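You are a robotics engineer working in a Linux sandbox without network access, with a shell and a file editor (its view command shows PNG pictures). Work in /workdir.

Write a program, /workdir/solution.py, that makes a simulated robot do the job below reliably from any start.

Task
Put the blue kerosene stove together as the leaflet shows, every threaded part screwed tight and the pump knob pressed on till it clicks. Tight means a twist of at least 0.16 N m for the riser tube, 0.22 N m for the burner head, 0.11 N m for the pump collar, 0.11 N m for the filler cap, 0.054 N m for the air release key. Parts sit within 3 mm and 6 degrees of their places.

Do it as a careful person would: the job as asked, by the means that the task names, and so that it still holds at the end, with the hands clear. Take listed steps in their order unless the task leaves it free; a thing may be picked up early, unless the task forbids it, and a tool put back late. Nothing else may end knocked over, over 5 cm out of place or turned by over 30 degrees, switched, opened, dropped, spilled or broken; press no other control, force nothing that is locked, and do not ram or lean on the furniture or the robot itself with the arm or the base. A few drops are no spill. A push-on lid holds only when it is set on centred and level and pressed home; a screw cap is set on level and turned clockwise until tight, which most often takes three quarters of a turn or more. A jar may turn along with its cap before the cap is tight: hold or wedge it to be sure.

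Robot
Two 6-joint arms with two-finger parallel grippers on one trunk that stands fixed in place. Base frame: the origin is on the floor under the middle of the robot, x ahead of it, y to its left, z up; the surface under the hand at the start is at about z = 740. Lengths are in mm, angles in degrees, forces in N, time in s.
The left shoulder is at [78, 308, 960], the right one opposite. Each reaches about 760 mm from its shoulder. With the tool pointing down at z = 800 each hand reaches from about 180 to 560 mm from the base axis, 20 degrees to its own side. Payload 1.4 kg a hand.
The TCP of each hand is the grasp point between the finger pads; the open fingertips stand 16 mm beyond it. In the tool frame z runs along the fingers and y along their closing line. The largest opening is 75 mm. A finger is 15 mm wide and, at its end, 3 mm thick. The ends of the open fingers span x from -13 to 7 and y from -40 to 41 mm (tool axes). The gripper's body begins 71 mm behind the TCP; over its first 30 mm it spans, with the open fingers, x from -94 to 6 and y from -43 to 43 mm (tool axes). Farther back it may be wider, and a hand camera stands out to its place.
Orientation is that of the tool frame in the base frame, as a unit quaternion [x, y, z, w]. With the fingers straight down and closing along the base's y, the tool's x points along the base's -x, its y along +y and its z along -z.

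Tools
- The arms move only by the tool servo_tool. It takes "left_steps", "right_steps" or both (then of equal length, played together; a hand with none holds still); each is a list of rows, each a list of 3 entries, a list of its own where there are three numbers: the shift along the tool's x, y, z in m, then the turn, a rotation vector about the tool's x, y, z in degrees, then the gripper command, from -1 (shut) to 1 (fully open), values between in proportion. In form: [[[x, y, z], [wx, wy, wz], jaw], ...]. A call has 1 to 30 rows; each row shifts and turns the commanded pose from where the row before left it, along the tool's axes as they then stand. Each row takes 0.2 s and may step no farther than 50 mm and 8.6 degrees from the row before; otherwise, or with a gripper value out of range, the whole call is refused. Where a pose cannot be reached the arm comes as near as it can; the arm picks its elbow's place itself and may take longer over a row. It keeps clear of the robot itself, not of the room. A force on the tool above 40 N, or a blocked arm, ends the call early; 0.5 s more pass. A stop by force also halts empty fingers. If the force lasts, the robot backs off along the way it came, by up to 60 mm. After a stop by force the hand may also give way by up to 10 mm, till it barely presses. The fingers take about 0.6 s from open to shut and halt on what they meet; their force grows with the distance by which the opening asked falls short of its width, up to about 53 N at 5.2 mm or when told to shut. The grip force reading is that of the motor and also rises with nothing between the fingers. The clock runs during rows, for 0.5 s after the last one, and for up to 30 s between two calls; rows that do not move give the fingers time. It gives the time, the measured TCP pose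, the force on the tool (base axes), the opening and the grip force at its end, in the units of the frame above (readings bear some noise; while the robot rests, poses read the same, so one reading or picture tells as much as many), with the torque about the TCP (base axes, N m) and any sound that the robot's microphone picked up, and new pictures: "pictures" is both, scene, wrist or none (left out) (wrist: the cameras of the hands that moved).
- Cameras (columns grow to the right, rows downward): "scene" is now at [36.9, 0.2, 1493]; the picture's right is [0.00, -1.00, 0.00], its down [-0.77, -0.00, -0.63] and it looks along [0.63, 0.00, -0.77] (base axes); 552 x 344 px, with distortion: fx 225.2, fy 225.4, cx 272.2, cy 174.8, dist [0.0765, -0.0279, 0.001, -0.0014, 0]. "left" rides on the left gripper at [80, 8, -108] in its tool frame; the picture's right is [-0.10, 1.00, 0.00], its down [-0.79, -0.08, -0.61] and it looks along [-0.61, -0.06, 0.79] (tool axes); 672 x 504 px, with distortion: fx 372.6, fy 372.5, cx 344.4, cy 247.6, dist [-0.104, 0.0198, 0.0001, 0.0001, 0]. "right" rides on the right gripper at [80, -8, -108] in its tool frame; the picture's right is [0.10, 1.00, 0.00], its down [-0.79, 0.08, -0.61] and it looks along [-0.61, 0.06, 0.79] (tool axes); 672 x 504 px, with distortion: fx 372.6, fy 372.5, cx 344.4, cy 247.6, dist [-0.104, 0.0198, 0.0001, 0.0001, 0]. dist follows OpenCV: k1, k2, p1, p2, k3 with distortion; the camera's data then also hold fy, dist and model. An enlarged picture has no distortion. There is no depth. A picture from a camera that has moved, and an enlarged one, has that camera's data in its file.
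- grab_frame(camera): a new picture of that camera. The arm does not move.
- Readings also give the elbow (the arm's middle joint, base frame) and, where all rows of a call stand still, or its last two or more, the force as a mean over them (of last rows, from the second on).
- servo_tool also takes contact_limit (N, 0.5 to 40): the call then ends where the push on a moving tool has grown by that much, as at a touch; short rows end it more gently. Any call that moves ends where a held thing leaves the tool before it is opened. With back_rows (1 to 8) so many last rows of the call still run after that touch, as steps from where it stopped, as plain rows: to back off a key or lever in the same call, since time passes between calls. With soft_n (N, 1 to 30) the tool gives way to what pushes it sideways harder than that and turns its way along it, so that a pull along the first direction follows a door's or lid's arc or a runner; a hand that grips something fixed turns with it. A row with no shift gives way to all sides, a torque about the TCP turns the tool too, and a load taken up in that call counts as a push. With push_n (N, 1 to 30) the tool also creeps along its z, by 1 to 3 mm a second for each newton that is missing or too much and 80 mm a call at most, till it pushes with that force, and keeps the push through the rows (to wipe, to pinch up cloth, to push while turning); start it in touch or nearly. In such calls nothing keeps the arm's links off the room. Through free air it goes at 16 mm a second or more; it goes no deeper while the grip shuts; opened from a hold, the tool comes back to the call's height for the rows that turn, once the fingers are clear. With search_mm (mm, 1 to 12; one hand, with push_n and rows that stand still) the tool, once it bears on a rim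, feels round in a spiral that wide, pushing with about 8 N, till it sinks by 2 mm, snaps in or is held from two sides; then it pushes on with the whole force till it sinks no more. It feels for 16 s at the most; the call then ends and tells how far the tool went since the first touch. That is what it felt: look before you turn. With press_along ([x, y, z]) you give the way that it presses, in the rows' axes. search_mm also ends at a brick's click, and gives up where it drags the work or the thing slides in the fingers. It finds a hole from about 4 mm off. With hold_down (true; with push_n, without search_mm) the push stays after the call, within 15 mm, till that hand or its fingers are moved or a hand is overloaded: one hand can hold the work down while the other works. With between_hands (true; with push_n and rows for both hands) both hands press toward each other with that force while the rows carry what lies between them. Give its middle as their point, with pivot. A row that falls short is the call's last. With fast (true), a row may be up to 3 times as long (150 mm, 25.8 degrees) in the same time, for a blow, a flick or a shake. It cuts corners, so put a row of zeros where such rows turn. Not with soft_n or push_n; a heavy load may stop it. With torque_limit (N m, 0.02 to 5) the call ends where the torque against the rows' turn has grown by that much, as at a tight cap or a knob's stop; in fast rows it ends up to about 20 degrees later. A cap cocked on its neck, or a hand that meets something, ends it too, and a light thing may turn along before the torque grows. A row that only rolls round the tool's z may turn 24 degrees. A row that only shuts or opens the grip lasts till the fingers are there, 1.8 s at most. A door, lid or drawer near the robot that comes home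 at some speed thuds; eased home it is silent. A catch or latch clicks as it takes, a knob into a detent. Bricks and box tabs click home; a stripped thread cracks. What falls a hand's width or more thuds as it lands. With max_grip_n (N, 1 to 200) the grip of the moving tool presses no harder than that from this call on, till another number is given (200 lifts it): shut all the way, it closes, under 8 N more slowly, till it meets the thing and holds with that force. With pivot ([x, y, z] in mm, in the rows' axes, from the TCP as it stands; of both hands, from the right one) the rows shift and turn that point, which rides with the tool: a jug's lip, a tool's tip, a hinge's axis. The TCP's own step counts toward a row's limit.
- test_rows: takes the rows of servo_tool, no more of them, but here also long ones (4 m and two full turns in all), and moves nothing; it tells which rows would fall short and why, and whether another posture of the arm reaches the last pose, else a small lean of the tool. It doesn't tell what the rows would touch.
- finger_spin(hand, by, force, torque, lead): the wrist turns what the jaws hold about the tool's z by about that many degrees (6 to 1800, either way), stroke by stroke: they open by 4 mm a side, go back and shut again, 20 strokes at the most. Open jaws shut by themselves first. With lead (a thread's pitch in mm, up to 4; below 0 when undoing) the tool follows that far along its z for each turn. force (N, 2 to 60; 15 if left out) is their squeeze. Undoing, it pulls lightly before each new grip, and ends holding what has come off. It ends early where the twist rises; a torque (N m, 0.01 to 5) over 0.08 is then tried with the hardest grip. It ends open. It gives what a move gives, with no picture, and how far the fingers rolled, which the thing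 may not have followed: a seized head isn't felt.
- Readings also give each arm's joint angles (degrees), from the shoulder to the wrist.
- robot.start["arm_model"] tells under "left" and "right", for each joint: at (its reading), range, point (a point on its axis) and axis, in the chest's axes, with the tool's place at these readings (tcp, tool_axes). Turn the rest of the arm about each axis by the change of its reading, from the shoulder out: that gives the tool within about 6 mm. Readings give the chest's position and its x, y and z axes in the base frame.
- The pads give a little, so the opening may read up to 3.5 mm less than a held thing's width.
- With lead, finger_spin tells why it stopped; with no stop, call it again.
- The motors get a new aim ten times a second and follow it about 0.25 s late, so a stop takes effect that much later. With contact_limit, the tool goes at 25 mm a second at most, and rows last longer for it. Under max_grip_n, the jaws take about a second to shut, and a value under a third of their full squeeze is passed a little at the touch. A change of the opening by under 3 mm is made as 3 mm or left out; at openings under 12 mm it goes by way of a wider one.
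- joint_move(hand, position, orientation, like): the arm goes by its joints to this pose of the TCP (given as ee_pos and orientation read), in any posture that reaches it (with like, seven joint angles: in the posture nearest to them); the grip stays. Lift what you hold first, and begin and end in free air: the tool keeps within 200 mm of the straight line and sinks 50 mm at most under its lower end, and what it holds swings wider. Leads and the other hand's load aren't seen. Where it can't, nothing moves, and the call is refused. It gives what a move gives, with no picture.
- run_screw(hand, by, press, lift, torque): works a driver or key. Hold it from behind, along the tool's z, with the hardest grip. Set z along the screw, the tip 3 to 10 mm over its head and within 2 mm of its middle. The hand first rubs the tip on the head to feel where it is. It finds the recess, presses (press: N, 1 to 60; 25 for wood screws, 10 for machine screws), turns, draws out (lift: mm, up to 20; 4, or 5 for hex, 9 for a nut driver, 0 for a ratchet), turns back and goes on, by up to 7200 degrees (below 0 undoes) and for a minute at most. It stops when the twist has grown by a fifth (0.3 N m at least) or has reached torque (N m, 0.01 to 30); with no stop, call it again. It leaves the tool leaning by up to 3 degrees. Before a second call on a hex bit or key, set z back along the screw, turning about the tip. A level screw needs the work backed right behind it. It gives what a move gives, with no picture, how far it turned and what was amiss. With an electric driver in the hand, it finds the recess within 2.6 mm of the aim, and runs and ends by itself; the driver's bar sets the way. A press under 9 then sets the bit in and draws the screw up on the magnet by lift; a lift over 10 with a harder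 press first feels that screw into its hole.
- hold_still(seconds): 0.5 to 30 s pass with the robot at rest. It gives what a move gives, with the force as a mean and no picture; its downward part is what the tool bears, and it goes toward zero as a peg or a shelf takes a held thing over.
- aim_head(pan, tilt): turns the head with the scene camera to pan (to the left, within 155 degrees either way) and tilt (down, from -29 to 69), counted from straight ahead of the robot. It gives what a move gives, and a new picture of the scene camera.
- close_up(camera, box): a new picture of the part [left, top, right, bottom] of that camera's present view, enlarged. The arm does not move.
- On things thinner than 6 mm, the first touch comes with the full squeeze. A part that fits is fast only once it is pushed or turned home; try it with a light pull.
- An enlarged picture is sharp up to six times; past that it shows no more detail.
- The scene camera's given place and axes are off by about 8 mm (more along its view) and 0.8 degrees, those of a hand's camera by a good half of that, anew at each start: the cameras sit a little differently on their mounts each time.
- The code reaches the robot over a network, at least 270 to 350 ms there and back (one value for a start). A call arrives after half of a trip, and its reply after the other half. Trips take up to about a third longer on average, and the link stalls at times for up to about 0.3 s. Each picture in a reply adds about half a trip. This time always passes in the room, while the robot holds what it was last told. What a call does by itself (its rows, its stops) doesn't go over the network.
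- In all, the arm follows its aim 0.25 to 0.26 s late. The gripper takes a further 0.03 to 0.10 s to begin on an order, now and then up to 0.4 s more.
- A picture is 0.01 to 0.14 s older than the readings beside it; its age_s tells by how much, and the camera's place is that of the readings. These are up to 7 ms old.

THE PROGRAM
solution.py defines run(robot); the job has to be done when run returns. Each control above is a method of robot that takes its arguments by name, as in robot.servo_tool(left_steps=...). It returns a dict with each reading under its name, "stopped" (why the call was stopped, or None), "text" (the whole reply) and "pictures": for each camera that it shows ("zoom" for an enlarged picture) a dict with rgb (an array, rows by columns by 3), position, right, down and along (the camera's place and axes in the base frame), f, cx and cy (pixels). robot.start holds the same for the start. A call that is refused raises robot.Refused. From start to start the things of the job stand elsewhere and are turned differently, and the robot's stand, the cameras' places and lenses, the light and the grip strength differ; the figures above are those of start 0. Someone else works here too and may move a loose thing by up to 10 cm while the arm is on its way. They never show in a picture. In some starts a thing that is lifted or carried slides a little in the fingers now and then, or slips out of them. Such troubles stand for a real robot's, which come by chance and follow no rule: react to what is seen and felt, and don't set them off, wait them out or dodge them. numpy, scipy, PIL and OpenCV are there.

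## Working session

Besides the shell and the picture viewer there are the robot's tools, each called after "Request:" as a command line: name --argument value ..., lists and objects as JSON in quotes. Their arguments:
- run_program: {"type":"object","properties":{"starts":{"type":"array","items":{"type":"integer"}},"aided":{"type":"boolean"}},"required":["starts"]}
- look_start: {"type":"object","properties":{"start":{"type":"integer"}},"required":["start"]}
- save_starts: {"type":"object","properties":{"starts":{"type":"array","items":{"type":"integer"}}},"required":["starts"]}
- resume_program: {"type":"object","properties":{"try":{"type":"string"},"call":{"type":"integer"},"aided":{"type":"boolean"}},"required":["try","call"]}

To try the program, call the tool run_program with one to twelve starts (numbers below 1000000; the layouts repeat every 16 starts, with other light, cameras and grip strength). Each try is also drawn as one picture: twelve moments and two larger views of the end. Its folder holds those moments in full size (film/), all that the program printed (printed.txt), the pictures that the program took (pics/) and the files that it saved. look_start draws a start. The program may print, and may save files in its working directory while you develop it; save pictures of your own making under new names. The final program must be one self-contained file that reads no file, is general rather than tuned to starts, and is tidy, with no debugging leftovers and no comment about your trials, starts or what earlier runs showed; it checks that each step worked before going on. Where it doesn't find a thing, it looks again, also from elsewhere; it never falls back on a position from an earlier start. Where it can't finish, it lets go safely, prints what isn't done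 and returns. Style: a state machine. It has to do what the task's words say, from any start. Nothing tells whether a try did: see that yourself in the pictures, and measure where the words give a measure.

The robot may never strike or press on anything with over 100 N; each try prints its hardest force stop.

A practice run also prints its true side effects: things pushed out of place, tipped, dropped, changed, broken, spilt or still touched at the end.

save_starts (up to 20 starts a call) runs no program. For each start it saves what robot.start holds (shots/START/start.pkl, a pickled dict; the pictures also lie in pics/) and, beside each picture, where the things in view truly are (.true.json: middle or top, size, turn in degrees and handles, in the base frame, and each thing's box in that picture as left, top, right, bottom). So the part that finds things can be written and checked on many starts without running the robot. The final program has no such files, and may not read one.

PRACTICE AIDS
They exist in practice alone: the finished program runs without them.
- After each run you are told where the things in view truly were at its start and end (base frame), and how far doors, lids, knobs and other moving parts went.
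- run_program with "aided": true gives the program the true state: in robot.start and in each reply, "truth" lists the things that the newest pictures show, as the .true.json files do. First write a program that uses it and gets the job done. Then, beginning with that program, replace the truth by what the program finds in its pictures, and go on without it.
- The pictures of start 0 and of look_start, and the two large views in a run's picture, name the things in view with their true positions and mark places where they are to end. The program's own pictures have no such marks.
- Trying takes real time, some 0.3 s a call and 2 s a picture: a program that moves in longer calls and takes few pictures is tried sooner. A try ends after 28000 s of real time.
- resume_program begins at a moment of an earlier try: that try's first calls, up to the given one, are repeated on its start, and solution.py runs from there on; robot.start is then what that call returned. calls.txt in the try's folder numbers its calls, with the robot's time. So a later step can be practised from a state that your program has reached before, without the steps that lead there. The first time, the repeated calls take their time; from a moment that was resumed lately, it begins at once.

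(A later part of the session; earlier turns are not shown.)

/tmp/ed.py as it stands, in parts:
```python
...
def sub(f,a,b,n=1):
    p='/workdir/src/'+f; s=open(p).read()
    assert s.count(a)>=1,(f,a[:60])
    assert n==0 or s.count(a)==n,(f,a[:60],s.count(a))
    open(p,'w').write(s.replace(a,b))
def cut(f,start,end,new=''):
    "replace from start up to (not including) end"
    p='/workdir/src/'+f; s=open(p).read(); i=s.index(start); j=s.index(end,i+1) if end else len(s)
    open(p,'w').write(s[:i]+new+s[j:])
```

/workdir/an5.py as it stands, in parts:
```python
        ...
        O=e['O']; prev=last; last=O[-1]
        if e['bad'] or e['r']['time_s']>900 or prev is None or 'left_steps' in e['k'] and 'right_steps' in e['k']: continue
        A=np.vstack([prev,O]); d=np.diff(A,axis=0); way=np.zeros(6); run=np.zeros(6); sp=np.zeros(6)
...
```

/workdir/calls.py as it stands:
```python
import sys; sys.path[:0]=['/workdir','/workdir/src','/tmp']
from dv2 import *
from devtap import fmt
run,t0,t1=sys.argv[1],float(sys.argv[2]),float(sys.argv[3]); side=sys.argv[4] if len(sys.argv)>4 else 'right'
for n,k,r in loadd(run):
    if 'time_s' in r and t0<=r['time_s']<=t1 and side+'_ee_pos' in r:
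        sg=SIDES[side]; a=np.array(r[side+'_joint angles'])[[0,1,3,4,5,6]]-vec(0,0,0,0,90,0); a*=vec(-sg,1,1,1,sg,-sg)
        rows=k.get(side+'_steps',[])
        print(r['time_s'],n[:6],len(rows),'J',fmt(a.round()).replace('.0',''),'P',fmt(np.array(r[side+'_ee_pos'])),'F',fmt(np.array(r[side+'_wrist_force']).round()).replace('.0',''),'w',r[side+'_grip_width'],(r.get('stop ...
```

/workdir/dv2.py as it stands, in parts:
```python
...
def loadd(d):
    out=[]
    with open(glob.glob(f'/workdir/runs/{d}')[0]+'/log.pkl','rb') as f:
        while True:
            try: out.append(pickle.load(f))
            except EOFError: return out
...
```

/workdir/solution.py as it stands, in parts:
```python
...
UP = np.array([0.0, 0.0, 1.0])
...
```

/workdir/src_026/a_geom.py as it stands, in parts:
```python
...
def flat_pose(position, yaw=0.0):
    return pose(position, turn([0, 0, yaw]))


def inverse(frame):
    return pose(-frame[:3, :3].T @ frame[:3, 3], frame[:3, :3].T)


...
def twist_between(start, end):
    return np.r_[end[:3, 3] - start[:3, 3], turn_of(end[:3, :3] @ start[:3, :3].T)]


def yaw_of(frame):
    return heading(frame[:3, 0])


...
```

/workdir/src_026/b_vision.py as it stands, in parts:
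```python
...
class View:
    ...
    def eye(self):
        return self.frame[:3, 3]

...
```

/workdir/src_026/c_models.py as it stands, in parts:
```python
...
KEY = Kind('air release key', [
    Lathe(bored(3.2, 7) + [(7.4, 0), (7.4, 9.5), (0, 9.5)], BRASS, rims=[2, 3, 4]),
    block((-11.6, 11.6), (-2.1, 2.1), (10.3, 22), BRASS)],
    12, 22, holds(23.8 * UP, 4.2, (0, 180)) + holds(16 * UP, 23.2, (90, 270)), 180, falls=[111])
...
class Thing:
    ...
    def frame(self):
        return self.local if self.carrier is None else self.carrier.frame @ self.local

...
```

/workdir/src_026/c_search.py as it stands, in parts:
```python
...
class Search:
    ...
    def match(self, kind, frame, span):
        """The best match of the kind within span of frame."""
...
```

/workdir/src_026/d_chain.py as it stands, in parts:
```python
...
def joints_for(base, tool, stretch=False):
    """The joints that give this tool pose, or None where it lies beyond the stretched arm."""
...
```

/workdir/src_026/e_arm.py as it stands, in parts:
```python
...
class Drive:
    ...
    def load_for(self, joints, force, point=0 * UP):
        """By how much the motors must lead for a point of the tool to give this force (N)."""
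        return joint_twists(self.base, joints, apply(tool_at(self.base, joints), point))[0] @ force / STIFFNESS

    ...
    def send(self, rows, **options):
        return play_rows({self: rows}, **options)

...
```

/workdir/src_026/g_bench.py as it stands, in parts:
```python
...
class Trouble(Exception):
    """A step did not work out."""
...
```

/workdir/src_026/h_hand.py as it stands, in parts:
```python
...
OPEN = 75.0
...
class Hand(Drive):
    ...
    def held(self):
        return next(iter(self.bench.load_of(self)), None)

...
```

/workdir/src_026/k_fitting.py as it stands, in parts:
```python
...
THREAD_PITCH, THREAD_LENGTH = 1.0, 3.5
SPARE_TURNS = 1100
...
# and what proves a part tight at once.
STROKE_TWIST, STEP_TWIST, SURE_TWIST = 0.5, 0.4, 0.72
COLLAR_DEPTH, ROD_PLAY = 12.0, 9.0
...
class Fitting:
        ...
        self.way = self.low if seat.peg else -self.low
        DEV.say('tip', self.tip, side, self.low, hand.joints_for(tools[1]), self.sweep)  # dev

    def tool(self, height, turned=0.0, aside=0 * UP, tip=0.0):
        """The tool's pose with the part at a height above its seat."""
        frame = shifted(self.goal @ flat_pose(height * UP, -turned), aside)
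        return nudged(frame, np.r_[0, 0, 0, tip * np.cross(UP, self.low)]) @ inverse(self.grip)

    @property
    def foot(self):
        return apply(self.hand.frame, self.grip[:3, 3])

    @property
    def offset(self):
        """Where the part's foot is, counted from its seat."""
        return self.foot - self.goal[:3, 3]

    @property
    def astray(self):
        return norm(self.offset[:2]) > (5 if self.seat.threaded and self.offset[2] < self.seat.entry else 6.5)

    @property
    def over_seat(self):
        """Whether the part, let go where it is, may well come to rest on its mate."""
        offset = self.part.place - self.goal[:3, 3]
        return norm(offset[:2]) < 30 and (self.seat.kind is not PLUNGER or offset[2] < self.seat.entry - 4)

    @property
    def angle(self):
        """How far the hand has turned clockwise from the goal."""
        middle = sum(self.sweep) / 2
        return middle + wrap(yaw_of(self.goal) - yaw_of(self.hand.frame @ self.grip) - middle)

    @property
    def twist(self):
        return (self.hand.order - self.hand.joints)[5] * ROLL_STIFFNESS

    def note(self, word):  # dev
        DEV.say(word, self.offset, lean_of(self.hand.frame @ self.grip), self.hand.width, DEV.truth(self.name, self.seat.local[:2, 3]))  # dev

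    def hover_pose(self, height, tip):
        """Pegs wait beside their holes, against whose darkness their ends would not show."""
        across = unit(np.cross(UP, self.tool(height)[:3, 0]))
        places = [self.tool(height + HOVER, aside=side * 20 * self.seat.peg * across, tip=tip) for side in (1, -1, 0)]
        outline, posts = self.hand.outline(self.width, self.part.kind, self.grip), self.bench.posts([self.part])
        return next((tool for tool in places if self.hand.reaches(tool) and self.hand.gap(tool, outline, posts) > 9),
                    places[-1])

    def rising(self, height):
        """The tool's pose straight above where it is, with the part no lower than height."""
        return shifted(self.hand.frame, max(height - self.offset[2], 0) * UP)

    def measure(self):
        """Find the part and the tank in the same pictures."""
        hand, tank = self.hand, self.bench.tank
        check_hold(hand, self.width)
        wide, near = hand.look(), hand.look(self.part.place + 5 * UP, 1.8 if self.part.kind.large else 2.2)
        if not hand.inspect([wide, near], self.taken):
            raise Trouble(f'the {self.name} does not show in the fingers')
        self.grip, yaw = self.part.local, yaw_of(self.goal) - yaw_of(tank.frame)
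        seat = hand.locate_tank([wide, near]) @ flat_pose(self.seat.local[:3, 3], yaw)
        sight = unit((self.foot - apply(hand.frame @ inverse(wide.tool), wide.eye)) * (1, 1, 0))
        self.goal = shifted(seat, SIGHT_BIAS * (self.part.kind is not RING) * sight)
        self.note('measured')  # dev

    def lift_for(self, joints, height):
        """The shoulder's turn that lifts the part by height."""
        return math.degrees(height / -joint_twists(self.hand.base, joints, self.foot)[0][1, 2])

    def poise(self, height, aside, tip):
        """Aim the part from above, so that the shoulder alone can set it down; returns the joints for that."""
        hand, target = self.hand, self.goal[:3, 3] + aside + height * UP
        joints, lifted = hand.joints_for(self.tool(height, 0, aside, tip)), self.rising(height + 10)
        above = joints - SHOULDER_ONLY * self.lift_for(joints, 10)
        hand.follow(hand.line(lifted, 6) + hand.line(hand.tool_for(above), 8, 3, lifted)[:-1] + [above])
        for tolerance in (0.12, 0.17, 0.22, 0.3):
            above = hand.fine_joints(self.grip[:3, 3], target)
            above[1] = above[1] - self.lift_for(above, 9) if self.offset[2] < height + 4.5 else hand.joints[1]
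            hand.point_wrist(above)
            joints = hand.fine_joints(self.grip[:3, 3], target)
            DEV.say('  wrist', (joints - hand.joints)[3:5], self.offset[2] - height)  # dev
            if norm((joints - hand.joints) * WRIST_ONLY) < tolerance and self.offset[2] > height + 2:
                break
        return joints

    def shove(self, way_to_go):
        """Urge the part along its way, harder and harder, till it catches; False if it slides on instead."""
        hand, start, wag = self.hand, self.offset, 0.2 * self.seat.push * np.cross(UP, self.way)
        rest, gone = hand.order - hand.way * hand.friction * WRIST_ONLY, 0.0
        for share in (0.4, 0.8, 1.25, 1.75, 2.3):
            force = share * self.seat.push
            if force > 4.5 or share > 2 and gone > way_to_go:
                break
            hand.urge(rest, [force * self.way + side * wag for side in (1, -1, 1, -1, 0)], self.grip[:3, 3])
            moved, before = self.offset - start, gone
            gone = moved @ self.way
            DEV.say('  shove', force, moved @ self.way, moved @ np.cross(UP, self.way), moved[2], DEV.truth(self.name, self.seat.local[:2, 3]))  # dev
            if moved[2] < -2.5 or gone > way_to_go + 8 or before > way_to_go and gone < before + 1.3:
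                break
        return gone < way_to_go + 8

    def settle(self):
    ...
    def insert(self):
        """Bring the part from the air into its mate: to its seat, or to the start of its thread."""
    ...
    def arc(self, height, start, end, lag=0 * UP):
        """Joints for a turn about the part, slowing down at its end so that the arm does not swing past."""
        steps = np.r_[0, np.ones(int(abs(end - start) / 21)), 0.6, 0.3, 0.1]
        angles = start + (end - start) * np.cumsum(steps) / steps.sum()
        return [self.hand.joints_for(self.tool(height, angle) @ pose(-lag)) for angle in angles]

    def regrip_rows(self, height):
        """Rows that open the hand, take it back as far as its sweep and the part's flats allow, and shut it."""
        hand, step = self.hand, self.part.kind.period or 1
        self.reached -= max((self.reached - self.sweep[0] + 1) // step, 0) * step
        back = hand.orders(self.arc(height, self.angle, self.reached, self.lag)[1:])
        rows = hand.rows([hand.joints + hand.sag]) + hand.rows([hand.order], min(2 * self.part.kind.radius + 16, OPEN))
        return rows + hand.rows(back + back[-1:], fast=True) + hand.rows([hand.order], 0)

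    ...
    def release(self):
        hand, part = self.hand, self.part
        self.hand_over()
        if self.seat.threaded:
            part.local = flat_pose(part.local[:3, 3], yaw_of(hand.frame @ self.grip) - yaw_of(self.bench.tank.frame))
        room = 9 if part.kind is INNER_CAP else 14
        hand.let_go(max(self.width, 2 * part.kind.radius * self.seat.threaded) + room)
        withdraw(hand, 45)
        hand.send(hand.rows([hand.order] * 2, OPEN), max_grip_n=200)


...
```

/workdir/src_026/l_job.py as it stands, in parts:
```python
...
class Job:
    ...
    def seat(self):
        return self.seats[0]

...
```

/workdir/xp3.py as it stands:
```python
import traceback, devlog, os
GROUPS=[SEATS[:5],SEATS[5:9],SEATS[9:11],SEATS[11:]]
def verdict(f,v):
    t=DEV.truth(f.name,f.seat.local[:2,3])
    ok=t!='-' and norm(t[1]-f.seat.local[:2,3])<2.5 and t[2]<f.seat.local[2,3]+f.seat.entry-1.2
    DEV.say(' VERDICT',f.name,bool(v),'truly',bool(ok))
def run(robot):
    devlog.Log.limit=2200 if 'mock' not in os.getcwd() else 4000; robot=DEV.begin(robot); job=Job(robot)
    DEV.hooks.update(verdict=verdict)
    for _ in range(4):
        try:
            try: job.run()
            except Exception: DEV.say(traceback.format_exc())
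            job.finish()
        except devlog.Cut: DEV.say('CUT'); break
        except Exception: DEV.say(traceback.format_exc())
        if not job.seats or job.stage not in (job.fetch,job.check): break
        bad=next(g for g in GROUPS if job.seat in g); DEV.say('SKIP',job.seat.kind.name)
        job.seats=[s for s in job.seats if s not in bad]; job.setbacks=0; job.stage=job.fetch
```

```bash
cd /workdir; python3 calls.py 025_start509 1076 1132 right | cut -c1-220; python3 - <<'E'
import sys; sys.path[:0]=['/workdir','/workdir/src','/tmp']
from dv2 import *
for n,k,r in loadd('025_start509'):
    if 'time_s' in r and 1079<r['time_s']<1093: print(r['time_s'],n,{a:b for a,b in k.items() if 'steps' not in a},[x[2] for x in k.get('right_steps',[])],r.get('right_grip_force'),'\n   ',r['text'][:700].replace('\n',' | '))
E
```

```text
1076.9 servo_ 7 J [37 10 113 51 -0 8] P [288.0 -122.9 895.6] F [0 0 6] w 4.0   step 63 17
1079.2 servo_ 7 J [37 17 105 58 -0 8] P [290.3 -120.1 894.2] F [-4 -3 9] w 4.0   step 18 9
1081.2 servo_ 6 J [30 13 110 58 -1 63] P [293.8 -119.8 893.9] F [5 4 3] w 4.7   step 30 63
1085.8 servo_ 10 J [31 12 111 58 -0 64] P [291.9 -118.6 893.0] F [-0 -0 -0] w 4.3 stopped in row 7 (right hand): the held thing left the tool; the commanded pose is now the  step 35 21
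1086.8 joint_ 0 J [31 12 111 57 -0 64] P [291.6 -118.1 892.9] F [4 1 2] w 4.7   step 0 0
1091.7 servo_ 10 J [30 11 113 57 -1 76] P [292.5 -118.5 891.1] F [5 2 2] w 13.9   step 16 17
1093.3 servo_ 3 J [30 11 113 57 -1 76] P [291.8 -117.8 890.6] F [3 1 2] w 37.8   step 5 2
1095.4 servo_ 6 J [30 8 107 67 -1 76] P [288.3 -120.2 931.9] F [-0 -0 -4] w 37.8   step 55 2
1097.0 servo_ 2 J [30 8 107 67 -1 76] P [288.5 -120.0 933.9] F [0 -0 -2] w 74.7   step 0 0
1102.6 servo_ 16 J [48 7 94 79 -1 -56] P [274.8 -119.2 994.5] F [1 -1 -4] w 74.7   step 98 160
1107.9 servo_ 15 J [29 5 96 75 -0 64] P [298.6 -122.7 995.4] F [5 4 3] w 74.7   step 70 151
1111.3 servo_ 5 J [30 9 104 69 -0 73] P [293.6 -121.1 943.3] F [1 0 2] w 30.1   step 76 17
1113.6 servo_ 4 J [30 8 106 66 -0 73] P [294.3 -120.3 932.1] F [6 2 2] w 30.1   step 11 3
1115.8 servo_ 6 J [30 10 113 58 -0 74] P [292.9 -120.2 897.7] F [-1 -2 3] w 30.1   step 46 2
1117.2 servo_ 2 J [30 10 113 57 -0 74] P [293.4 -119.5 897.6] F [1 -0 4] w 4.0   step 0 0
1122.5 servo_ 10 J [29 10 112 58 0 75] P [294.1 -120.1 898.1] F [6 3 2] w 4.3   step 15 9
1130.2 servo_ 22 J [43 15 106 59 -1 -30] P [289.3 -122.5 898.5] F [-5 -4 0] w 4.7   step 55 248
1079.2 servo_tool {} [-1.0, -1.0, -1.0, -1.0, -1.0, -1.0, -1.0] 57.1 
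    time_s: 1079.2 | left_ee_pos: [248.0, 468.0, 985.8] | left_orientation: [-0.343, 0.935, 0.031, 0.084] | left_wrist_force: [0.0, 0.1, 0.0] | left_wrist_torque: [0.01, 0.07, -0.01] | left_grip_width: 74.7 | left_grip_force: 0.0 | left_joint angles: [-41.7, -4.2, 0.0, 106.4, 67.5, 89.7, -1.4] | left_elbow: [59.9, 299.8, 1223.2] | right_ee_pos: [290.3, -120.1, 894.2] | right_orientation: [-0.248, 0.969, -0.003, 0.003] | right_wrist_force: [-4.1, -3.4, 8.6] | right_wrist_torque: [0.24, -0.56, 0.07] | right_grip_width: 4.0 | right_grip_force: 57.1 | right_joint angles: [37.0, 16.6, 0.0, 105.3, 58.0, 90.5, 8.3] | right_elbow: [136.1, -243.2, 1212.9] | right joints allow a turn about the tool's z of: [110.0, -130.0] | chest position: 
1081.2 servo_tool {'fast': True, 'max_grip_n': 14} [-1.0, -1.0, -1.0, -1.0, -1.0, -1.0] 13.5 
    time_s: 1081.2 | left_ee_pos: [248.0, 468.0, 985.8] | left_orientation: [-0.343, 0.935, 0.031, 0.084] | left_wrist_force: [0.6, 1.1, 1.6] | left_wrist_torque: [0.02, 0.07, 0.0] | left_grip_width: 74.7 | left_grip_force: 0.0 | left_joint angles: [-41.7, -4.3, 0.0, 106.4, 67.5, 89.7, -1.4] | left_elbow: [59.9, 299.8, 1223.2] | right_ee_pos: [293.8, -119.8, 893.9] | right_orientation: [0.28, 0.96, -0.009, 0.0] | right_wrist_force: [4.8, 4.3, 2.8] | right_wrist_torque: [-0.07, 0.01, 0.12] | right_grip_width: 4.7 | right_grip_force: 13.5 | right_joint angles: [30.5, 12.7, 0.0, 110.3, 57.8, 90.8, 63.0] | right_elbow: [126.9, -261.0, 1218.0] | right joints allow a turn about the tool's z of: [50.0, -190.0] | chest position: [-0.0, -0
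1085.8 servo_tool {'fast': True, 'max_grip_n': 14} [-1.0, 0.06666666666666665, 0.06666666666666665, 0.06666666666666665, 0.06666666666666665, 0.06666666666666665, -1.0, -1.0, -1.0, -1.0] 12.2 
    time_s: 1085.8 | left_ee_pos: [247.8, 468.0, 985.8] | left_orientation: [-0.343, 0.935, 0.031, 0.084] | left_wrist_force: [-0.2, -0.4, 1.1] | left_wrist_torque: [0.0, 0.01, -0.03] | left_grip_width: 74.7 | left_grip_force: 0.0 | left_joint angles: [-41.7, -4.2, 0.0, 106.4, 67.5, 89.8, -1.4] | left_elbow: [59.9, 299.8, 1223.2] | right_ee_pos: [291.9, -118.6, 893.0] | right_orientation: [0.285, 0.959, -0.008, -0.001] | right_wrist_force: [-0.2, -0.3, -0.5] | right_wrist_torque: [-0.02, -0.05, 0.03] | right_grip_width: 4.3 | right_grip_force: 12.2 | right_joint angles: [30.6, 12.5, 0.0, 110.8, 57.5, 90.5, 63.7] | right_elbow: [125.9, -260.9, 1218.0] | right joints allow a turn about the tool's z of: [50.0, -190.0] | chest positio
1086.8 joint_move {'hand': 'right', 'position': [288.9786768856054, -118.52798278743111, 891.1868547375173], 'orientation': [0.28471316773456246, 0.9585582115474971, -0.00997479339762262, -0.0022518192843943795], 'like': [30.6, 12.5, 0.0, 110.8, 57.5, 90.5, 63.7]} [] 13.3 
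    time_s: 1086.8 | left_ee_pos: [247.8, 468.0, 985.8] | left_orientation: [-0.343, 0.935, 0.031, 0.084] | left_wrist_force: [0.4, 0.6, 0.5] | left_wrist_torque: [0.04, 0.01, -0.02] | left_grip_width: 74.7 | left_grip_force: 0.0 | left_joint angles: [-41.7, -4.2, 0.0, 106.4, 67.5, 89.8, -1.4] | left_elbow: [59.9, 299.8, 1223.2] | right_ee_pos: [291.6, -118.1, 892.9] | right_orientation: [0.284, 0.959, -0.008, -0.001] | right_wrist_force: [4.1, 1.3, 2.3] | right_wrist_torque: [0.01, 0.04, 0.06] | right_grip_width: 4.7 | right_grip_force: 13.3 | right_joint angles: [30.7, 12.4, 0.0, 110.9, 57.4, 90.5, 63.7] | right_elbow: [125.9, -260.9, 1218.0] | chest position: [-0.0, -0.0, 959.8] | chest axes: [[1.0, 0.0, 0.0], [0.0, 1.0, 0.0], 
1091.7 servo_tool {'fast': True, 'max_grip_n': 14} [-1.0, 0.06666666666666665, 0.06666666666666665, 0.06666666666666665, 0.06666666666666665, 0.06666666666666665, -1.0, -1.0, -1.0, -1.0] 16.4 
    time_s: 1091.7 | left_ee_pos: [247.8, 468.0, 985.8] | left_orientation: [-0.343, 0.935, 0.031, 0.084] | left_wrist_force: [0.6, 0.3, -0.8] | left_wrist_torque: [-0.01, 0.01, -0.02] | left_grip_width: 74.7 | left_grip_force: 0.1 | left_joint angles: [-41.7, -4.2, 0.0, 106.4, 67.5, 89.8, -1.4] | left_elbow: [59.9, 299.8, 1223.2] | right_ee_pos: [292.5, -118.5, 891.1] | right_orientation: [0.39, 0.921, -0.011, 0.003] | right_wrist_force: [4.6, 1.6, 2.1] | right_wrist_torque: [0.05, -0.02, 0.09] | right_grip_width: 13.9 | right_grip_force: 16.4 | right_joint angles: [30.2, 10.9, 0.0, 113.2, 56.7, 91.0, 76.1] | right_elbow: [119.9, -265.0, 1219.0] | right joints allow a turn about the tool's z of: [40.0, -210.0] | chest position: [
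```

```bash
cd /workdir; ls runs/026_start529/pics | tail -30 | tr '\n' ' '; for s in 520 521 522 523 524 525 526 527 528 530 531; do echo $s $(grep -c joint_move runs/026_start$s/calls.txt); done
```

```text
594_left.json 594_left.png 601_left.json 601_left.png 602_zoom.json 602_zoom.png 640_right.json 640_right.png 646_right.json 646_right.png 647_zoom.json 647_zoom.png 662_right.json 662_right.png 663_zoom.json 663_zoom.png 695_right.json 695_right.png 696_zoom.json 696_zoom.png 698_right.json 698_right.png 707_right.json 707_right.png 708_zoom.json 708_zoom.png 725_right.json 725_right.png 726_zoom.json 726_zoom.png 520 2
521 2
522 3
523 2
524 2
525 2
526 2
527 3
528 2
530 2
531 5
```

```bash
cd /workdir; cat > tw.py <<'E'
import re,glob,sys
import numpy as np
def nums(s): return [float(x) for x in re.findall(r'-?\d*\.?\d+',s)]
rows=[]
for f in sorted(glob.glob(f'runs/{sys.argv[1]}/dev.txt')):
    st=f.split('start')[1][:3]; seq=[]; tw=[]; yaw=None; tot=0; name=''
    for l in open(f):
        m=re.match(r'(\d+)s c\d+ p\d+ +(.*)',l)
        if not m: continue
        s=m[2]
        if s.startswith('====='):
            nm=' '.join(s.split()[1:-1])
            if nm!=name: name=nm; yaw=None; tot=0
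        if s.startswith(('upright','wobbled')) and '(T' in s: yaw=nums(s)[-2]; tot=0
        if s.startswith(('stroke','twist')) and '(T' in s:
            y=nums(s)[-2]; d=(yaw-y+60)%360-60 if yaw is not None else 0; tot+=d; yaw=y
            if s[0]=='s': tw.append(nums(s)[2]); seq.append('s')
            else: seq.append('%.2f/%d'%(nums(s)[0],d))
        if s.startswith('REPLY') and seq: seq.append('STOP')
        if s.startswith('STATE release') and seq:
            if 'key' not in name: rows.append((name[:6],st,'true %4d'%tot,'free %.2f..%.2f'%(min(tw or [0]),max(tw[:-1] or [0])),'last %.2f'%(tw or [0])[-1],' '.join(seq).replace('s ','s').replace('0.','.')))
            seq=[]; tw=[]
for r in sorted(rows): print(*r)
E
python3 tw.py '025_*' | cut -c1-170
```

```text
burner 508 true 1447 free 0.02..0.13 last 0.14 ssssssss.01/7 .11/6 .11/7 .07/6 .06/7 .08/7 .20/5 .15/7 .17/5 .17/6 .21/6 .41/4 .53/4
burner 509 true 1456 free 0.20..0.35 last 0.29 ssssssss.34/7 .33/6 .47/5 .65/4 .76/4
burner 510 true 1457 free 0.10..0.23 last 0.21 ssssssss.13/8 .21/6 .48/5 .52/4 .67/4 .84/2
burner 511 true 1458 free 0.11..0.26 last 0.32 ssssssss.34/5 .51/5 .64/4 .73/3
burner 512 true 1455 free 0.12..0.17 last 0.24 ssssssss.26/6 .50/5 .64/4 .81/3
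burner 513 true 1456 free 0.14..0.29 last 0.25 ssssssss.26/5 .29/6 .38/5 .44/5 .52/4 .67/4 .74/3
burner 514 true 1448 free 0.21..0.25 last 0.30 ssssssss.12/6 .14/7 .15/7 .28/6 .30/6 .47/4 .61/4
burner 515 true 1456 free 0.12..0.23 last 0.41 ssssssss.42/5 .62/4 .75/4
burner 516 true 1457 free 0.20..0.26 last 0.39 ssssssss.44/6 .57/4 .72/4 .85/3
burner 517 true 1459 free 0.06..0.20 last 0.22 ssssssss.14/6 .33/6 .49/4 .59/3 .71/3 .90/2
burner 518 true 1456 free 0.16..0.25 last 0.31 ssssssss.30/6 .50/5 .66/4 .74/3
burner 519 true 1453 free 0.17..0.32 last 0.37 ssssssss.42/6 .51/5 .73/4
filler 508 true 1080 free 0.01..0.07 last 0.25 ssssss.11/7 .31/5 .42/5 .76/0
filler 509 true 1080 free 0.20..0.31 last 0.44 ssssss.45/4 .46/5 .50/6 .75/0
filler 510 true 1081 free 0.04..0.11 last 0.29 ssssss.30/7 .30/5 .58/4 .87/0
filler 511 true 1080 free 0.07..0.13 last 0.26 ssssss.20/6 .22/7 .37/4 .91/0
filler 512 true 1077 free 0.08..0.31 last 0.39 ssssss.27/6 .38/5 .54/4 .45/0 .61/0 .85/0
filler 513 true 1080 free 0.14..0.19 last 0.25 ssssss.24/6 .36/6 .37/5 .65/4 .77/0
filler 514 true 1081 free 0.12..0.21 last 0.34 ssssss.31/7 .39/5 .57/4 .75/0
filler 515 true 1080 free 0.18..0.30 last 0.43 ssssss.44/3 .40/5 .46/5 .77/1
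filler 516 true 1081 free 0.12..0.30 last 0.39 ssssss.41/6 .42/6 .46/5 .63/4
filler 517 true 1080 free 0.09..0.21 last 0.32 ssssss.38/5 .30/5 .40/3 .45/0 .69/0 .88/0
filler 518 true 1081 free 0.24..0.33 last 0.43 ssssss.53/5 .46/5 .49/6 .78/0
filler 519 true 1081 free 0.17..0.26 last 0.37 ssssss.45/6 .36/6 .62/4 .80/0
pump c 508 true 1080 free 0.14..0.20 last 0.30 ssssss.32/6 .38/5 .40/6 .59/1 .50/0 .53/0 .75/0
pump c 509 true 1079 free 0.11..0.20 last 0.36 ssssss.40/5 .43/6 .63/2 .52/0 .49/0
pump c 510 true 1080 free 0.03..0.10 last 0.24 ssssss.22/7 .30/5 .33/6 .37/0 .33/0 .59/0 .72/0
pump c 511 true 1079 free 0.06..0.12 last 0.30 ssssss.21/6 .29/5 .48/3 .31/0 .44/0 .75/0
pump c 512 true 1078 free 0.08..0.21 last 0.30 ssssss.53/4 .65/3 .43/5 .46/0
pump c 513 true 1081 free 0.11..0.18 last 0.30 ssssss.28/7 .40/5 .40/6 .61/1 .53/0
pump c 514 true 1080 free 0.14..0.19 last 0.32 ssssss.28/6 .41/6 .54/5 .44/0 .36/-1 .72/1 .93/0
pump c 515 true 1080 free 0.10..0.20 last 0.40 ssssss.38/6 .48/0 .41/0 .68/0 .93/0
pump c 516 true 1080 free 0.24..0.32 last 0.42 ssssss.52/5 .55/5 .53/5 .69/2
pump c 517 true 1082 free 0.07..0.13 last 0.24 ssssss.17/7 .24/6 .20/6 .53/3 .42/0 .34/0 .72/0 .94/0
pump c 518 true 1080 free 0.17..0.26 last 0.41 ssssss.57/5 .68/2 .54/0 .89/0
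pump c 519 true 1082 free 0.12..0.16 last 0.30 ssssss.38/6 .40/5 .37/6 .56/4 .50/0 .46/0 .74/0
riser  508 true 1440 free 0.10..0.25 last 0.36 sssssssss.35/5 .36/5 .70/3 1.04/0
riser  509 true 1441 free 0.19..0.24 last 0.40 sssssssss.52/5 .52/5 .70/3 1.16/-1
riser  510 true 1440 free 0.12..0.21 last 0.36 sssssssss.51/6 .41/4 .68/3 1.10/0
riser  511 true 1441 free 0.17..0.25 last 0.40 sssssssss.47/5 .48/5 .73/3
riser  512 true 1439 free 0.20..0.27 last 0.40 sssssssss.53/6 .51/5 .88/1
riser  513 true 1440 free 0.16..0.22 last 0.45 sssssssss.55/6 .62/4 .69/3 1.20/0
riser  514 true 1441 free 0.16..0.27 last 0.38 sssssssss.49/6 .43/4 .82/3
riser  515 true 1440 free 0.17..0.25 last 0.42 sssssssss.54/5 .51/5 .97/1
riser  516 true 1440 free 0.20..0.29 last 0.41 sssssssss.52/5 .52/5 .84/2
riser  517 true 1440 free 0.11..0.26 last 0.42 sssssssss.48/6 .54/4 .84/3
riser  518 true 1440 free 0.15..0.24 last 0.43 sssssssss.53/4 .60/4 .74/4
riser  519 true 1440 free 0.22..0.30 last 0.51 sssssssss.56/6 .61/4 .83/3
```

```bash
cd /workdir; cat > /tmp/e2.py <<'E'
import sys; sys.path.insert(0,'/workdir')
from ed import *
cut('k_fitting.py','    def regrip_rows(self, height):','        room = 9 if part.kind','''    @property
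    def forced_apart(self):
        """Whether the fingers stand wider than the flats that they held."""
        return self.hand.width > self.width + 1.2

    def regrip(self, height, squeeze):
        """Open the hand, take it back as far as its sweep and the part's flats allow, and shut it."""
        hand, step = self.hand, self.part.kind.period or 1
        self.reached -= max((self.reached - self.sweep[0] + 1) // step, 0) * step
        back = hand.orders(self.arc(height, self.angle, self.reached, self.lag)[1:])
        rows = hand.rows([hand.joints + hand.sag]) + hand.rows([hand.order], min(2 * self.part.kind.radius + 16, OPEN))
        rows += hand.rows(back + back[-1:], fast=True) + hand.rows([hand.order], 0)
        if not hand.send(rows, fast=True, max_grip_n=squeeze) or hand.width < max(self.width - 4.5, 2):
            raise Trouble(f'the fingers have lost the {self.name}')

    def count_turn(self, start, least):
        self.turned += max(self.reached - start, least)
        self.hand_over(self.hand.frame @ self.grip)

    def stroke(self, height, most):
        """Turn the part on with a light grip, a new one if the sweep is used up; False if the arm was stopped."""
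        hand = self.hand
        again = self.reached > max(self.sweep[1] - 20, self.sweep[0] + self.part.kind.period - 1)
        if again:
            self.regrip(height, self.seat.squeeze)
        if self.forced_apart and self.part.kind is KEY:
            raise Trouble(f'the fingers sit askew on the {self.name}')
        start, self.reached = self.reached, min(self.sweep[1], self.reached + most)
        forth = self.arc(height, start, self.reached)
        orders = [order + hand.load_for(order, -UP) for order in hand.orders(forth[1:], forth[0])]
        going = hand.send(hand.rows(orders, fast=True), fast=True, max_grip_n=self.seat.squeeze)
        self.reached = self.reached if going else self.angle
        self.count_turn(start, 10)
        self.note(f' stroke {self.turned:.0f} h {height:.1f} tw {self.twist:.2f} lag {self.lag.round(1)}')  # dev
        if going and again and self.twist < STROKE_TWIST and not self.forced_apart:
            miss = twist_between(np.eye(4), inverse(self.tool(height, self.reached)) @ hand.frame)[:3]
            self.lag = np.clip(self.lag + 0.6 * miss * (1, 0, 1), -5, 5)
        return going

    def stands_twist(self, height):
        """Turn the part on in short steps with the hardest grip; True once it stands far more twist than it needs."""
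        hand, resisted = self.hand, 0
        self.regrip(height, 200)
        for count in range(30):
            start, late = self.angle, self.turned - self.seat.turns
            goal = self.tool(height, start + (7 if late < 80 else 14))
            going = hand.send(hand.rows(hand.orders([hand.joints_for(goal)]) * 2))
            self.reached = self.angle
            self.count_turn(start, 3)
            self.note(f' twist {self.twist:.2f} at {self.turned:.0f}')  # dev
            resisted = max(resisted + (1 if self.twist > STEP_TWIST else -1), 0)
            if going and (self.twist > SURE_TWIST or resisted >= 5):
                return True
            if not going or self.reached > self.sweep[1] - 14 + 24 * bool(resisted) or count and late < -40 and not resisted:
                break
        return False

    def screw(self):
        """Turn the part down its thread, in long strokes till it is nearly home and then in short ones.

        The key's wing forces the fingers apart once it is tight; they must not slide past its corners.
        """
        def sunk():
            return min(self.turned / 360 * THREAD_PITCH, THREAD_LENGTH)
        top, free = self.offset[2] + sunk(), not self.turned
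        self.hand_over(self.part.frame)
        while not self.secure:
            left = self.seat.turns - 10 - self.turned
            if left < -SPARE_TURNS:
                raise Trouble(f'the {self.name} does not get tight')
            if self.seat.kind is KEY:
                self.secure = self.stroke(top - sunk(), 62) and self.forced_apart
            elif free and left > 15:
                free = self.stroke(top - sunk(), left) and self.twist < STROKE_TWIST and not self.forced_apart
            else:
                self.secure, free = self.stands_twist(top - sunk()), True

    def hand_over(self, frame):
        """Count the part as a piece of the stove, in its seat and turned like frame."""
        tank = self.bench.tank
        self.part.local, self.part.carrier = flat_pose(self.seat.local[:3, 3], yaw_of(frame) - yaw_of(tank.frame)), tank

    def release(self):
        hand, part = self.hand, self.part
        self.hand_over(part.frame)
''')
sub('k_fitting.py','SURE_TWIST = 0.5, 0.4, 0.72','SURE_TWIST = 0.5, 0.4, 0.8')
E
python3 /tmp/e2.py && python3 build.py xp3.py && (OMP_NUM_THREADS=1 timeout 500 python3 mock.py 15 | tail -5);  sed -n '/def release(self)/,/^def stove_views/p' src/k_fitting.py; python3 tw.py mock_start15 ; grep -c . runs/mock_start15/dev.txt; grep "stroke\|twist" runs/mock_start15/dev.txt | cut -c1-60 | tail -42
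```

```text
2912 lines
The stove is put together.
15 sim 1189 pics 116 cpu 106 MB 872
    def release(self):
        hand, part = self.hand, self.part
        self.hand_over(part.frame)
        room = 9 if part.kind is INNER_CAP else 14
        hand.let_go(max(self.width, 2 * part.kind.radius * self.seat.threaded) + room)
        withdraw(hand, 45)
        hand.send(hand.rows([hand.order] * 2, OPEN), max_grip_n=200)


def stove_views(hand, part):
609
898s c480 p102  stroke 75 h 2.7 tw 0.12 lag [0. 0. 0.] [-2.9
904s c482 p102  stroke 137 h 2.7 tw 0.09 lag [0. 0. 0.] [-2.
906s c483 p102  stroke 199 h 2.5 tw 0.11 lag [ 0.9  0.  -1.9
908s c484 p102  stroke 255 h 2.3 tw 0.12 lag [ 0.9  0.  -1.9
914s c486 p102  stroke 317 h 2.2 tw 0.10 lag [ 0.9  0.  -1.9
916s c487 p102  stroke 379 h 2.0 tw 0.15 lag [ 1.6  0.  -2.6
918s c488 p102  stroke 435 h 1.8 tw 0.13 lag [ 1.6  0.  -2.6
925s c490 p102  stroke 497 h 1.7 tw 0.10 lag [ 1.6  0.  -2.6
927s c491 p102  stroke 559 h 1.5 tw 0.16 lag [ 2.2  0.  -2.9
929s c492 p102  stroke 615 h 1.3 tw 0.13 lag [ 2.2  0.  -2.9
935s c494 p102  stroke 677 h 1.2 tw 0.09 lag [ 2.2  0.  -2.9
937s c495 p102  stroke 739 h 1.0 tw 0.17 lag [ 2.5  0.  -3. 
939s c496 p102  stroke 795 h 0.8 tw 0.13 lag [ 2.5  0.  -3. 
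945s c498 p102  stroke 857 h 0.7 tw 0.09 lag [ 2.5  0.  -3. 
947s c499 p102  stroke 919 h 0.5 tw 0.17 lag [ 2.8  0.  -3.1
949s c500 p102  stroke 975 h 0.3 tw 0.13 lag [ 2.8  0.  -3.1
955s c502 p102  stroke 1037 h 0.2 tw 0.09 lag [ 2.8  0.  -3.
957s c503 p102  stroke 1099 h 0.0 tw 0.17 lag [ 2.9  0.  -3.
959s c504 p102  stroke 1155 h -0.2 tw 0.13 lag [ 2.9  0.  -3
965s c506 p102  stroke 1217 h -0.3 tw 0.55 lag [ 2.9  0.  -3
1069s c568 p112  stroke 90 h 3.1 tw 0.09 lag [0. 0. 0.] [-1.
1077s c570 p112  stroke 301 h 2.8 tw 0.13 lag [0. 0. 0.] [1.
1085s c572 p112  stroke 512 h 2.2 tw 0.12 lag [-0.7  0.  -1.
1093s c574 p112  stroke 723 h 1.7 tw 0.12 lag [-0.9  0.  -2.
1101s c576 p112  stroke 934 h 1.1 tw 0.11 lag [-1.1  0.  -2.
1108s c578 p112  stroke 1070 h 0.5 tw 0.08 lag [-1.1  0.  -2
1113s c580 p112  twist 0.14 at 1076 [-.34 1.4 .07] .35 30.5 
1115s c581 p112  twist 0.14 at 1082 [-.14 1.2 .07] .29 30.5 
1116s c582 p112  twist 0.14 at 1089 [.04 1.0 .07] .23 30.5 -
1117s c583 p112  twist 0.14 at 1095 [.16 .89 .07] .18 30.5 -
1118s c584 p112  twist 0.14 at 1101 [.21 .86 .07] .14 30.5 -
1120s c585 p112  twist 0.14 at 1107 [.30 .76 .07] .11 30.5 -
1121s c586 p112  twist 0.14 at 1113 [.40 .62 .07] .09 30.5 -
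1122s c587 p112  twist 0.14 at 1119 [.47 .49 .09] .08 30.5 -
1123s c588 p112  twist 0.14 at 1125 [.52 .38 .10] .08 30.5 -
1125s c589 p112  twist 0.14 at 1132 [.55 .28 .11] .08 30.5 -
1126s c590 p112  twist 0.14 at 1138 [.56 .21 .11] .08 30.5 -
1127s c591 p112  twist 0.14 at 1144 [.53 .19 .11] .08 30.5 -
1128s c592 p112  twist 0.13 at 1150 [.51 .26 .11] .08 30.5 -
1130s c593 p112  twist 0.13 at 1156 [.50 .32 .11] .08 30.5 -
1131s c594 p112  twist 0.13 at 1162 [.48 .38 .11] .09 30.5 -
1132s c595 p112  twist 1.05 at 1170 [3.4 -2.1 .08] .14 30.5 
```

```bash
cd /workdir; cat runs/026_start527/calls.txt | awk '{print $2,$4}' | sed -n '60,150p' | tr '\n' ';' | sed 's/servo_tool//g'; ls runs/026_start527/pics/*.png | sed -n 20,60p | xargs -n1 basename | tr '\n' ' '
```

```text
119.9 ;121.5 ;123.2 ;124.9 ;126.3 ;128.6 ;132.3 ;134.7 ;138.3 ;138.7 grab_frame;142.2 ;142.6 grab_frame;146.1 ;146.4 grab_frame;151.2 ;155.7 ;156.0 grab_frame;159.5 ;159.9 grab_frame;163.3 ;163.7 grab_frame;174.2 ;178.1 ;178.4 grab_frame;180.3 ;182.3 ;183.6 ;185.1 ;186.3 ;187.6 ;189.2 ;191.5 ;194.0 ;196.2 ;197.9 ;200.0 ;205.2 ;208.3 ;208.7 grab_frame;210.8 ;212.8 ;214.1 ;215.3 ;216.6 ;217.8 ;219.8 ;222.1 ;227.5 ;229.8 ;231.4 ;233.5 ;240.4 ;244.7 ;245.0 grab_frame;249.2 ;251.3 ;255.5 ;257.4 ;260.7 ;261.0 grab_frame;263.7 ;264.0 grab_frame;264.6 close_up;267.2 ;267.6 grab_frame;271.1 ;273.3 ;277.8 ;279.6 ;282.9 ;283.3 grab_frame;286.8 ;287.1 grab_frame;287.8 close_up;291.3 ;291.6 grab_frame;293.0 ;294.0 ;296.5 ;296.8 grab_frame;300.5 ;300.9 grab_frame;301.5 close_up;304.7 ;305.1 grab_frame;306.4 ;307.4 ;310.1 ;310.4 grab_frame;313.9 ;314.3 grab_frame;088_right.png 091_right.png 093_right.png 097_left.png 100_left.png 102_left.png 106_right.png 124_left.png 142_right.png 149_right.png 151_right.png 152_zoom.png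 154_right.png 161_right.png 163_right.png 164_zoom.png 166_right.png 171_right.png 173_right.png 174_zoom.png 176_right.png 181_right.png 183_right.png 184_zoom.png 186_right.png 190_right.png 193_right.png 194_zoom.png 196_right.png 200_right.png 202_right.png 203_zoom.png 206_right.png 210_right.png 212_right.png 213_zoom.png 215_right.png 228_right.png 229_zoom.png 231_right.png 243_right.png 
```

```bash
cd /workdir && ls && wc -l solution.py src/*.py && ls runs | tail -15
```

```text
__pycache__
an1.py
an2.py
an3.py
an4.py
an5.py
bias.py
build.py
calls.py
col1.py
devlog.py
devtap.py
dv.py
dv2.py
ed.py
exp.py
exp2.py
far.py
fin.py
fit2.py
fit_finger.py
fit_part.py
fit_tank.py
ih.py
ih2.py
ih3.py
ih4.py
ih5.py
inh.py
ins.sh
jl.py
leg3.py
leg4.py
lg.sh
lib0.py
m0.txt
m13.txt
mock.py
mont.py
mover.py
ov.py
pa.py
pics
r0.txt
r1.txt
reach.py
refit.py
rg.py
rod.py
rp.py
runs
shots
shv.py
sl2.py
slips.py
solution.py
src
src_017
src_018
src_021
src_022
src_023
src_024
src_025
src_026
start0
t1.py
t13.py
t2.py
tankmv.py
th.py
tl.py
tp.py
tr.py
trk.py
ts1.py
tw.py
unused.py
v
why.py
xp1.py
xp2.py
xp3.py
xp4.py
yawt.py
yawt2.py
  2912 solution.py
    98 src/a_geom.py
   326 src/b_vision.py
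   260 src/c_models.py
   147 src/c_search.py
    56 src/d_chain.py
   184 src/e_arm.py
    51 src/f_belief.py
   226 src/g_bench.py
   250 src/h_hand.py
   319 src/i_plans.py
   178 src/j_skills.py
   415 src/k_fitting.py
   391 src/l_job.py
  5813 total
026_start526
026_start527
026_start528
026_start529
026_start530
026_start531
mock_start0
mock_start12
mock_start13
mock_start15
mock_start2
mock_start3
mock_start4
mock_start5
mock_start6
```

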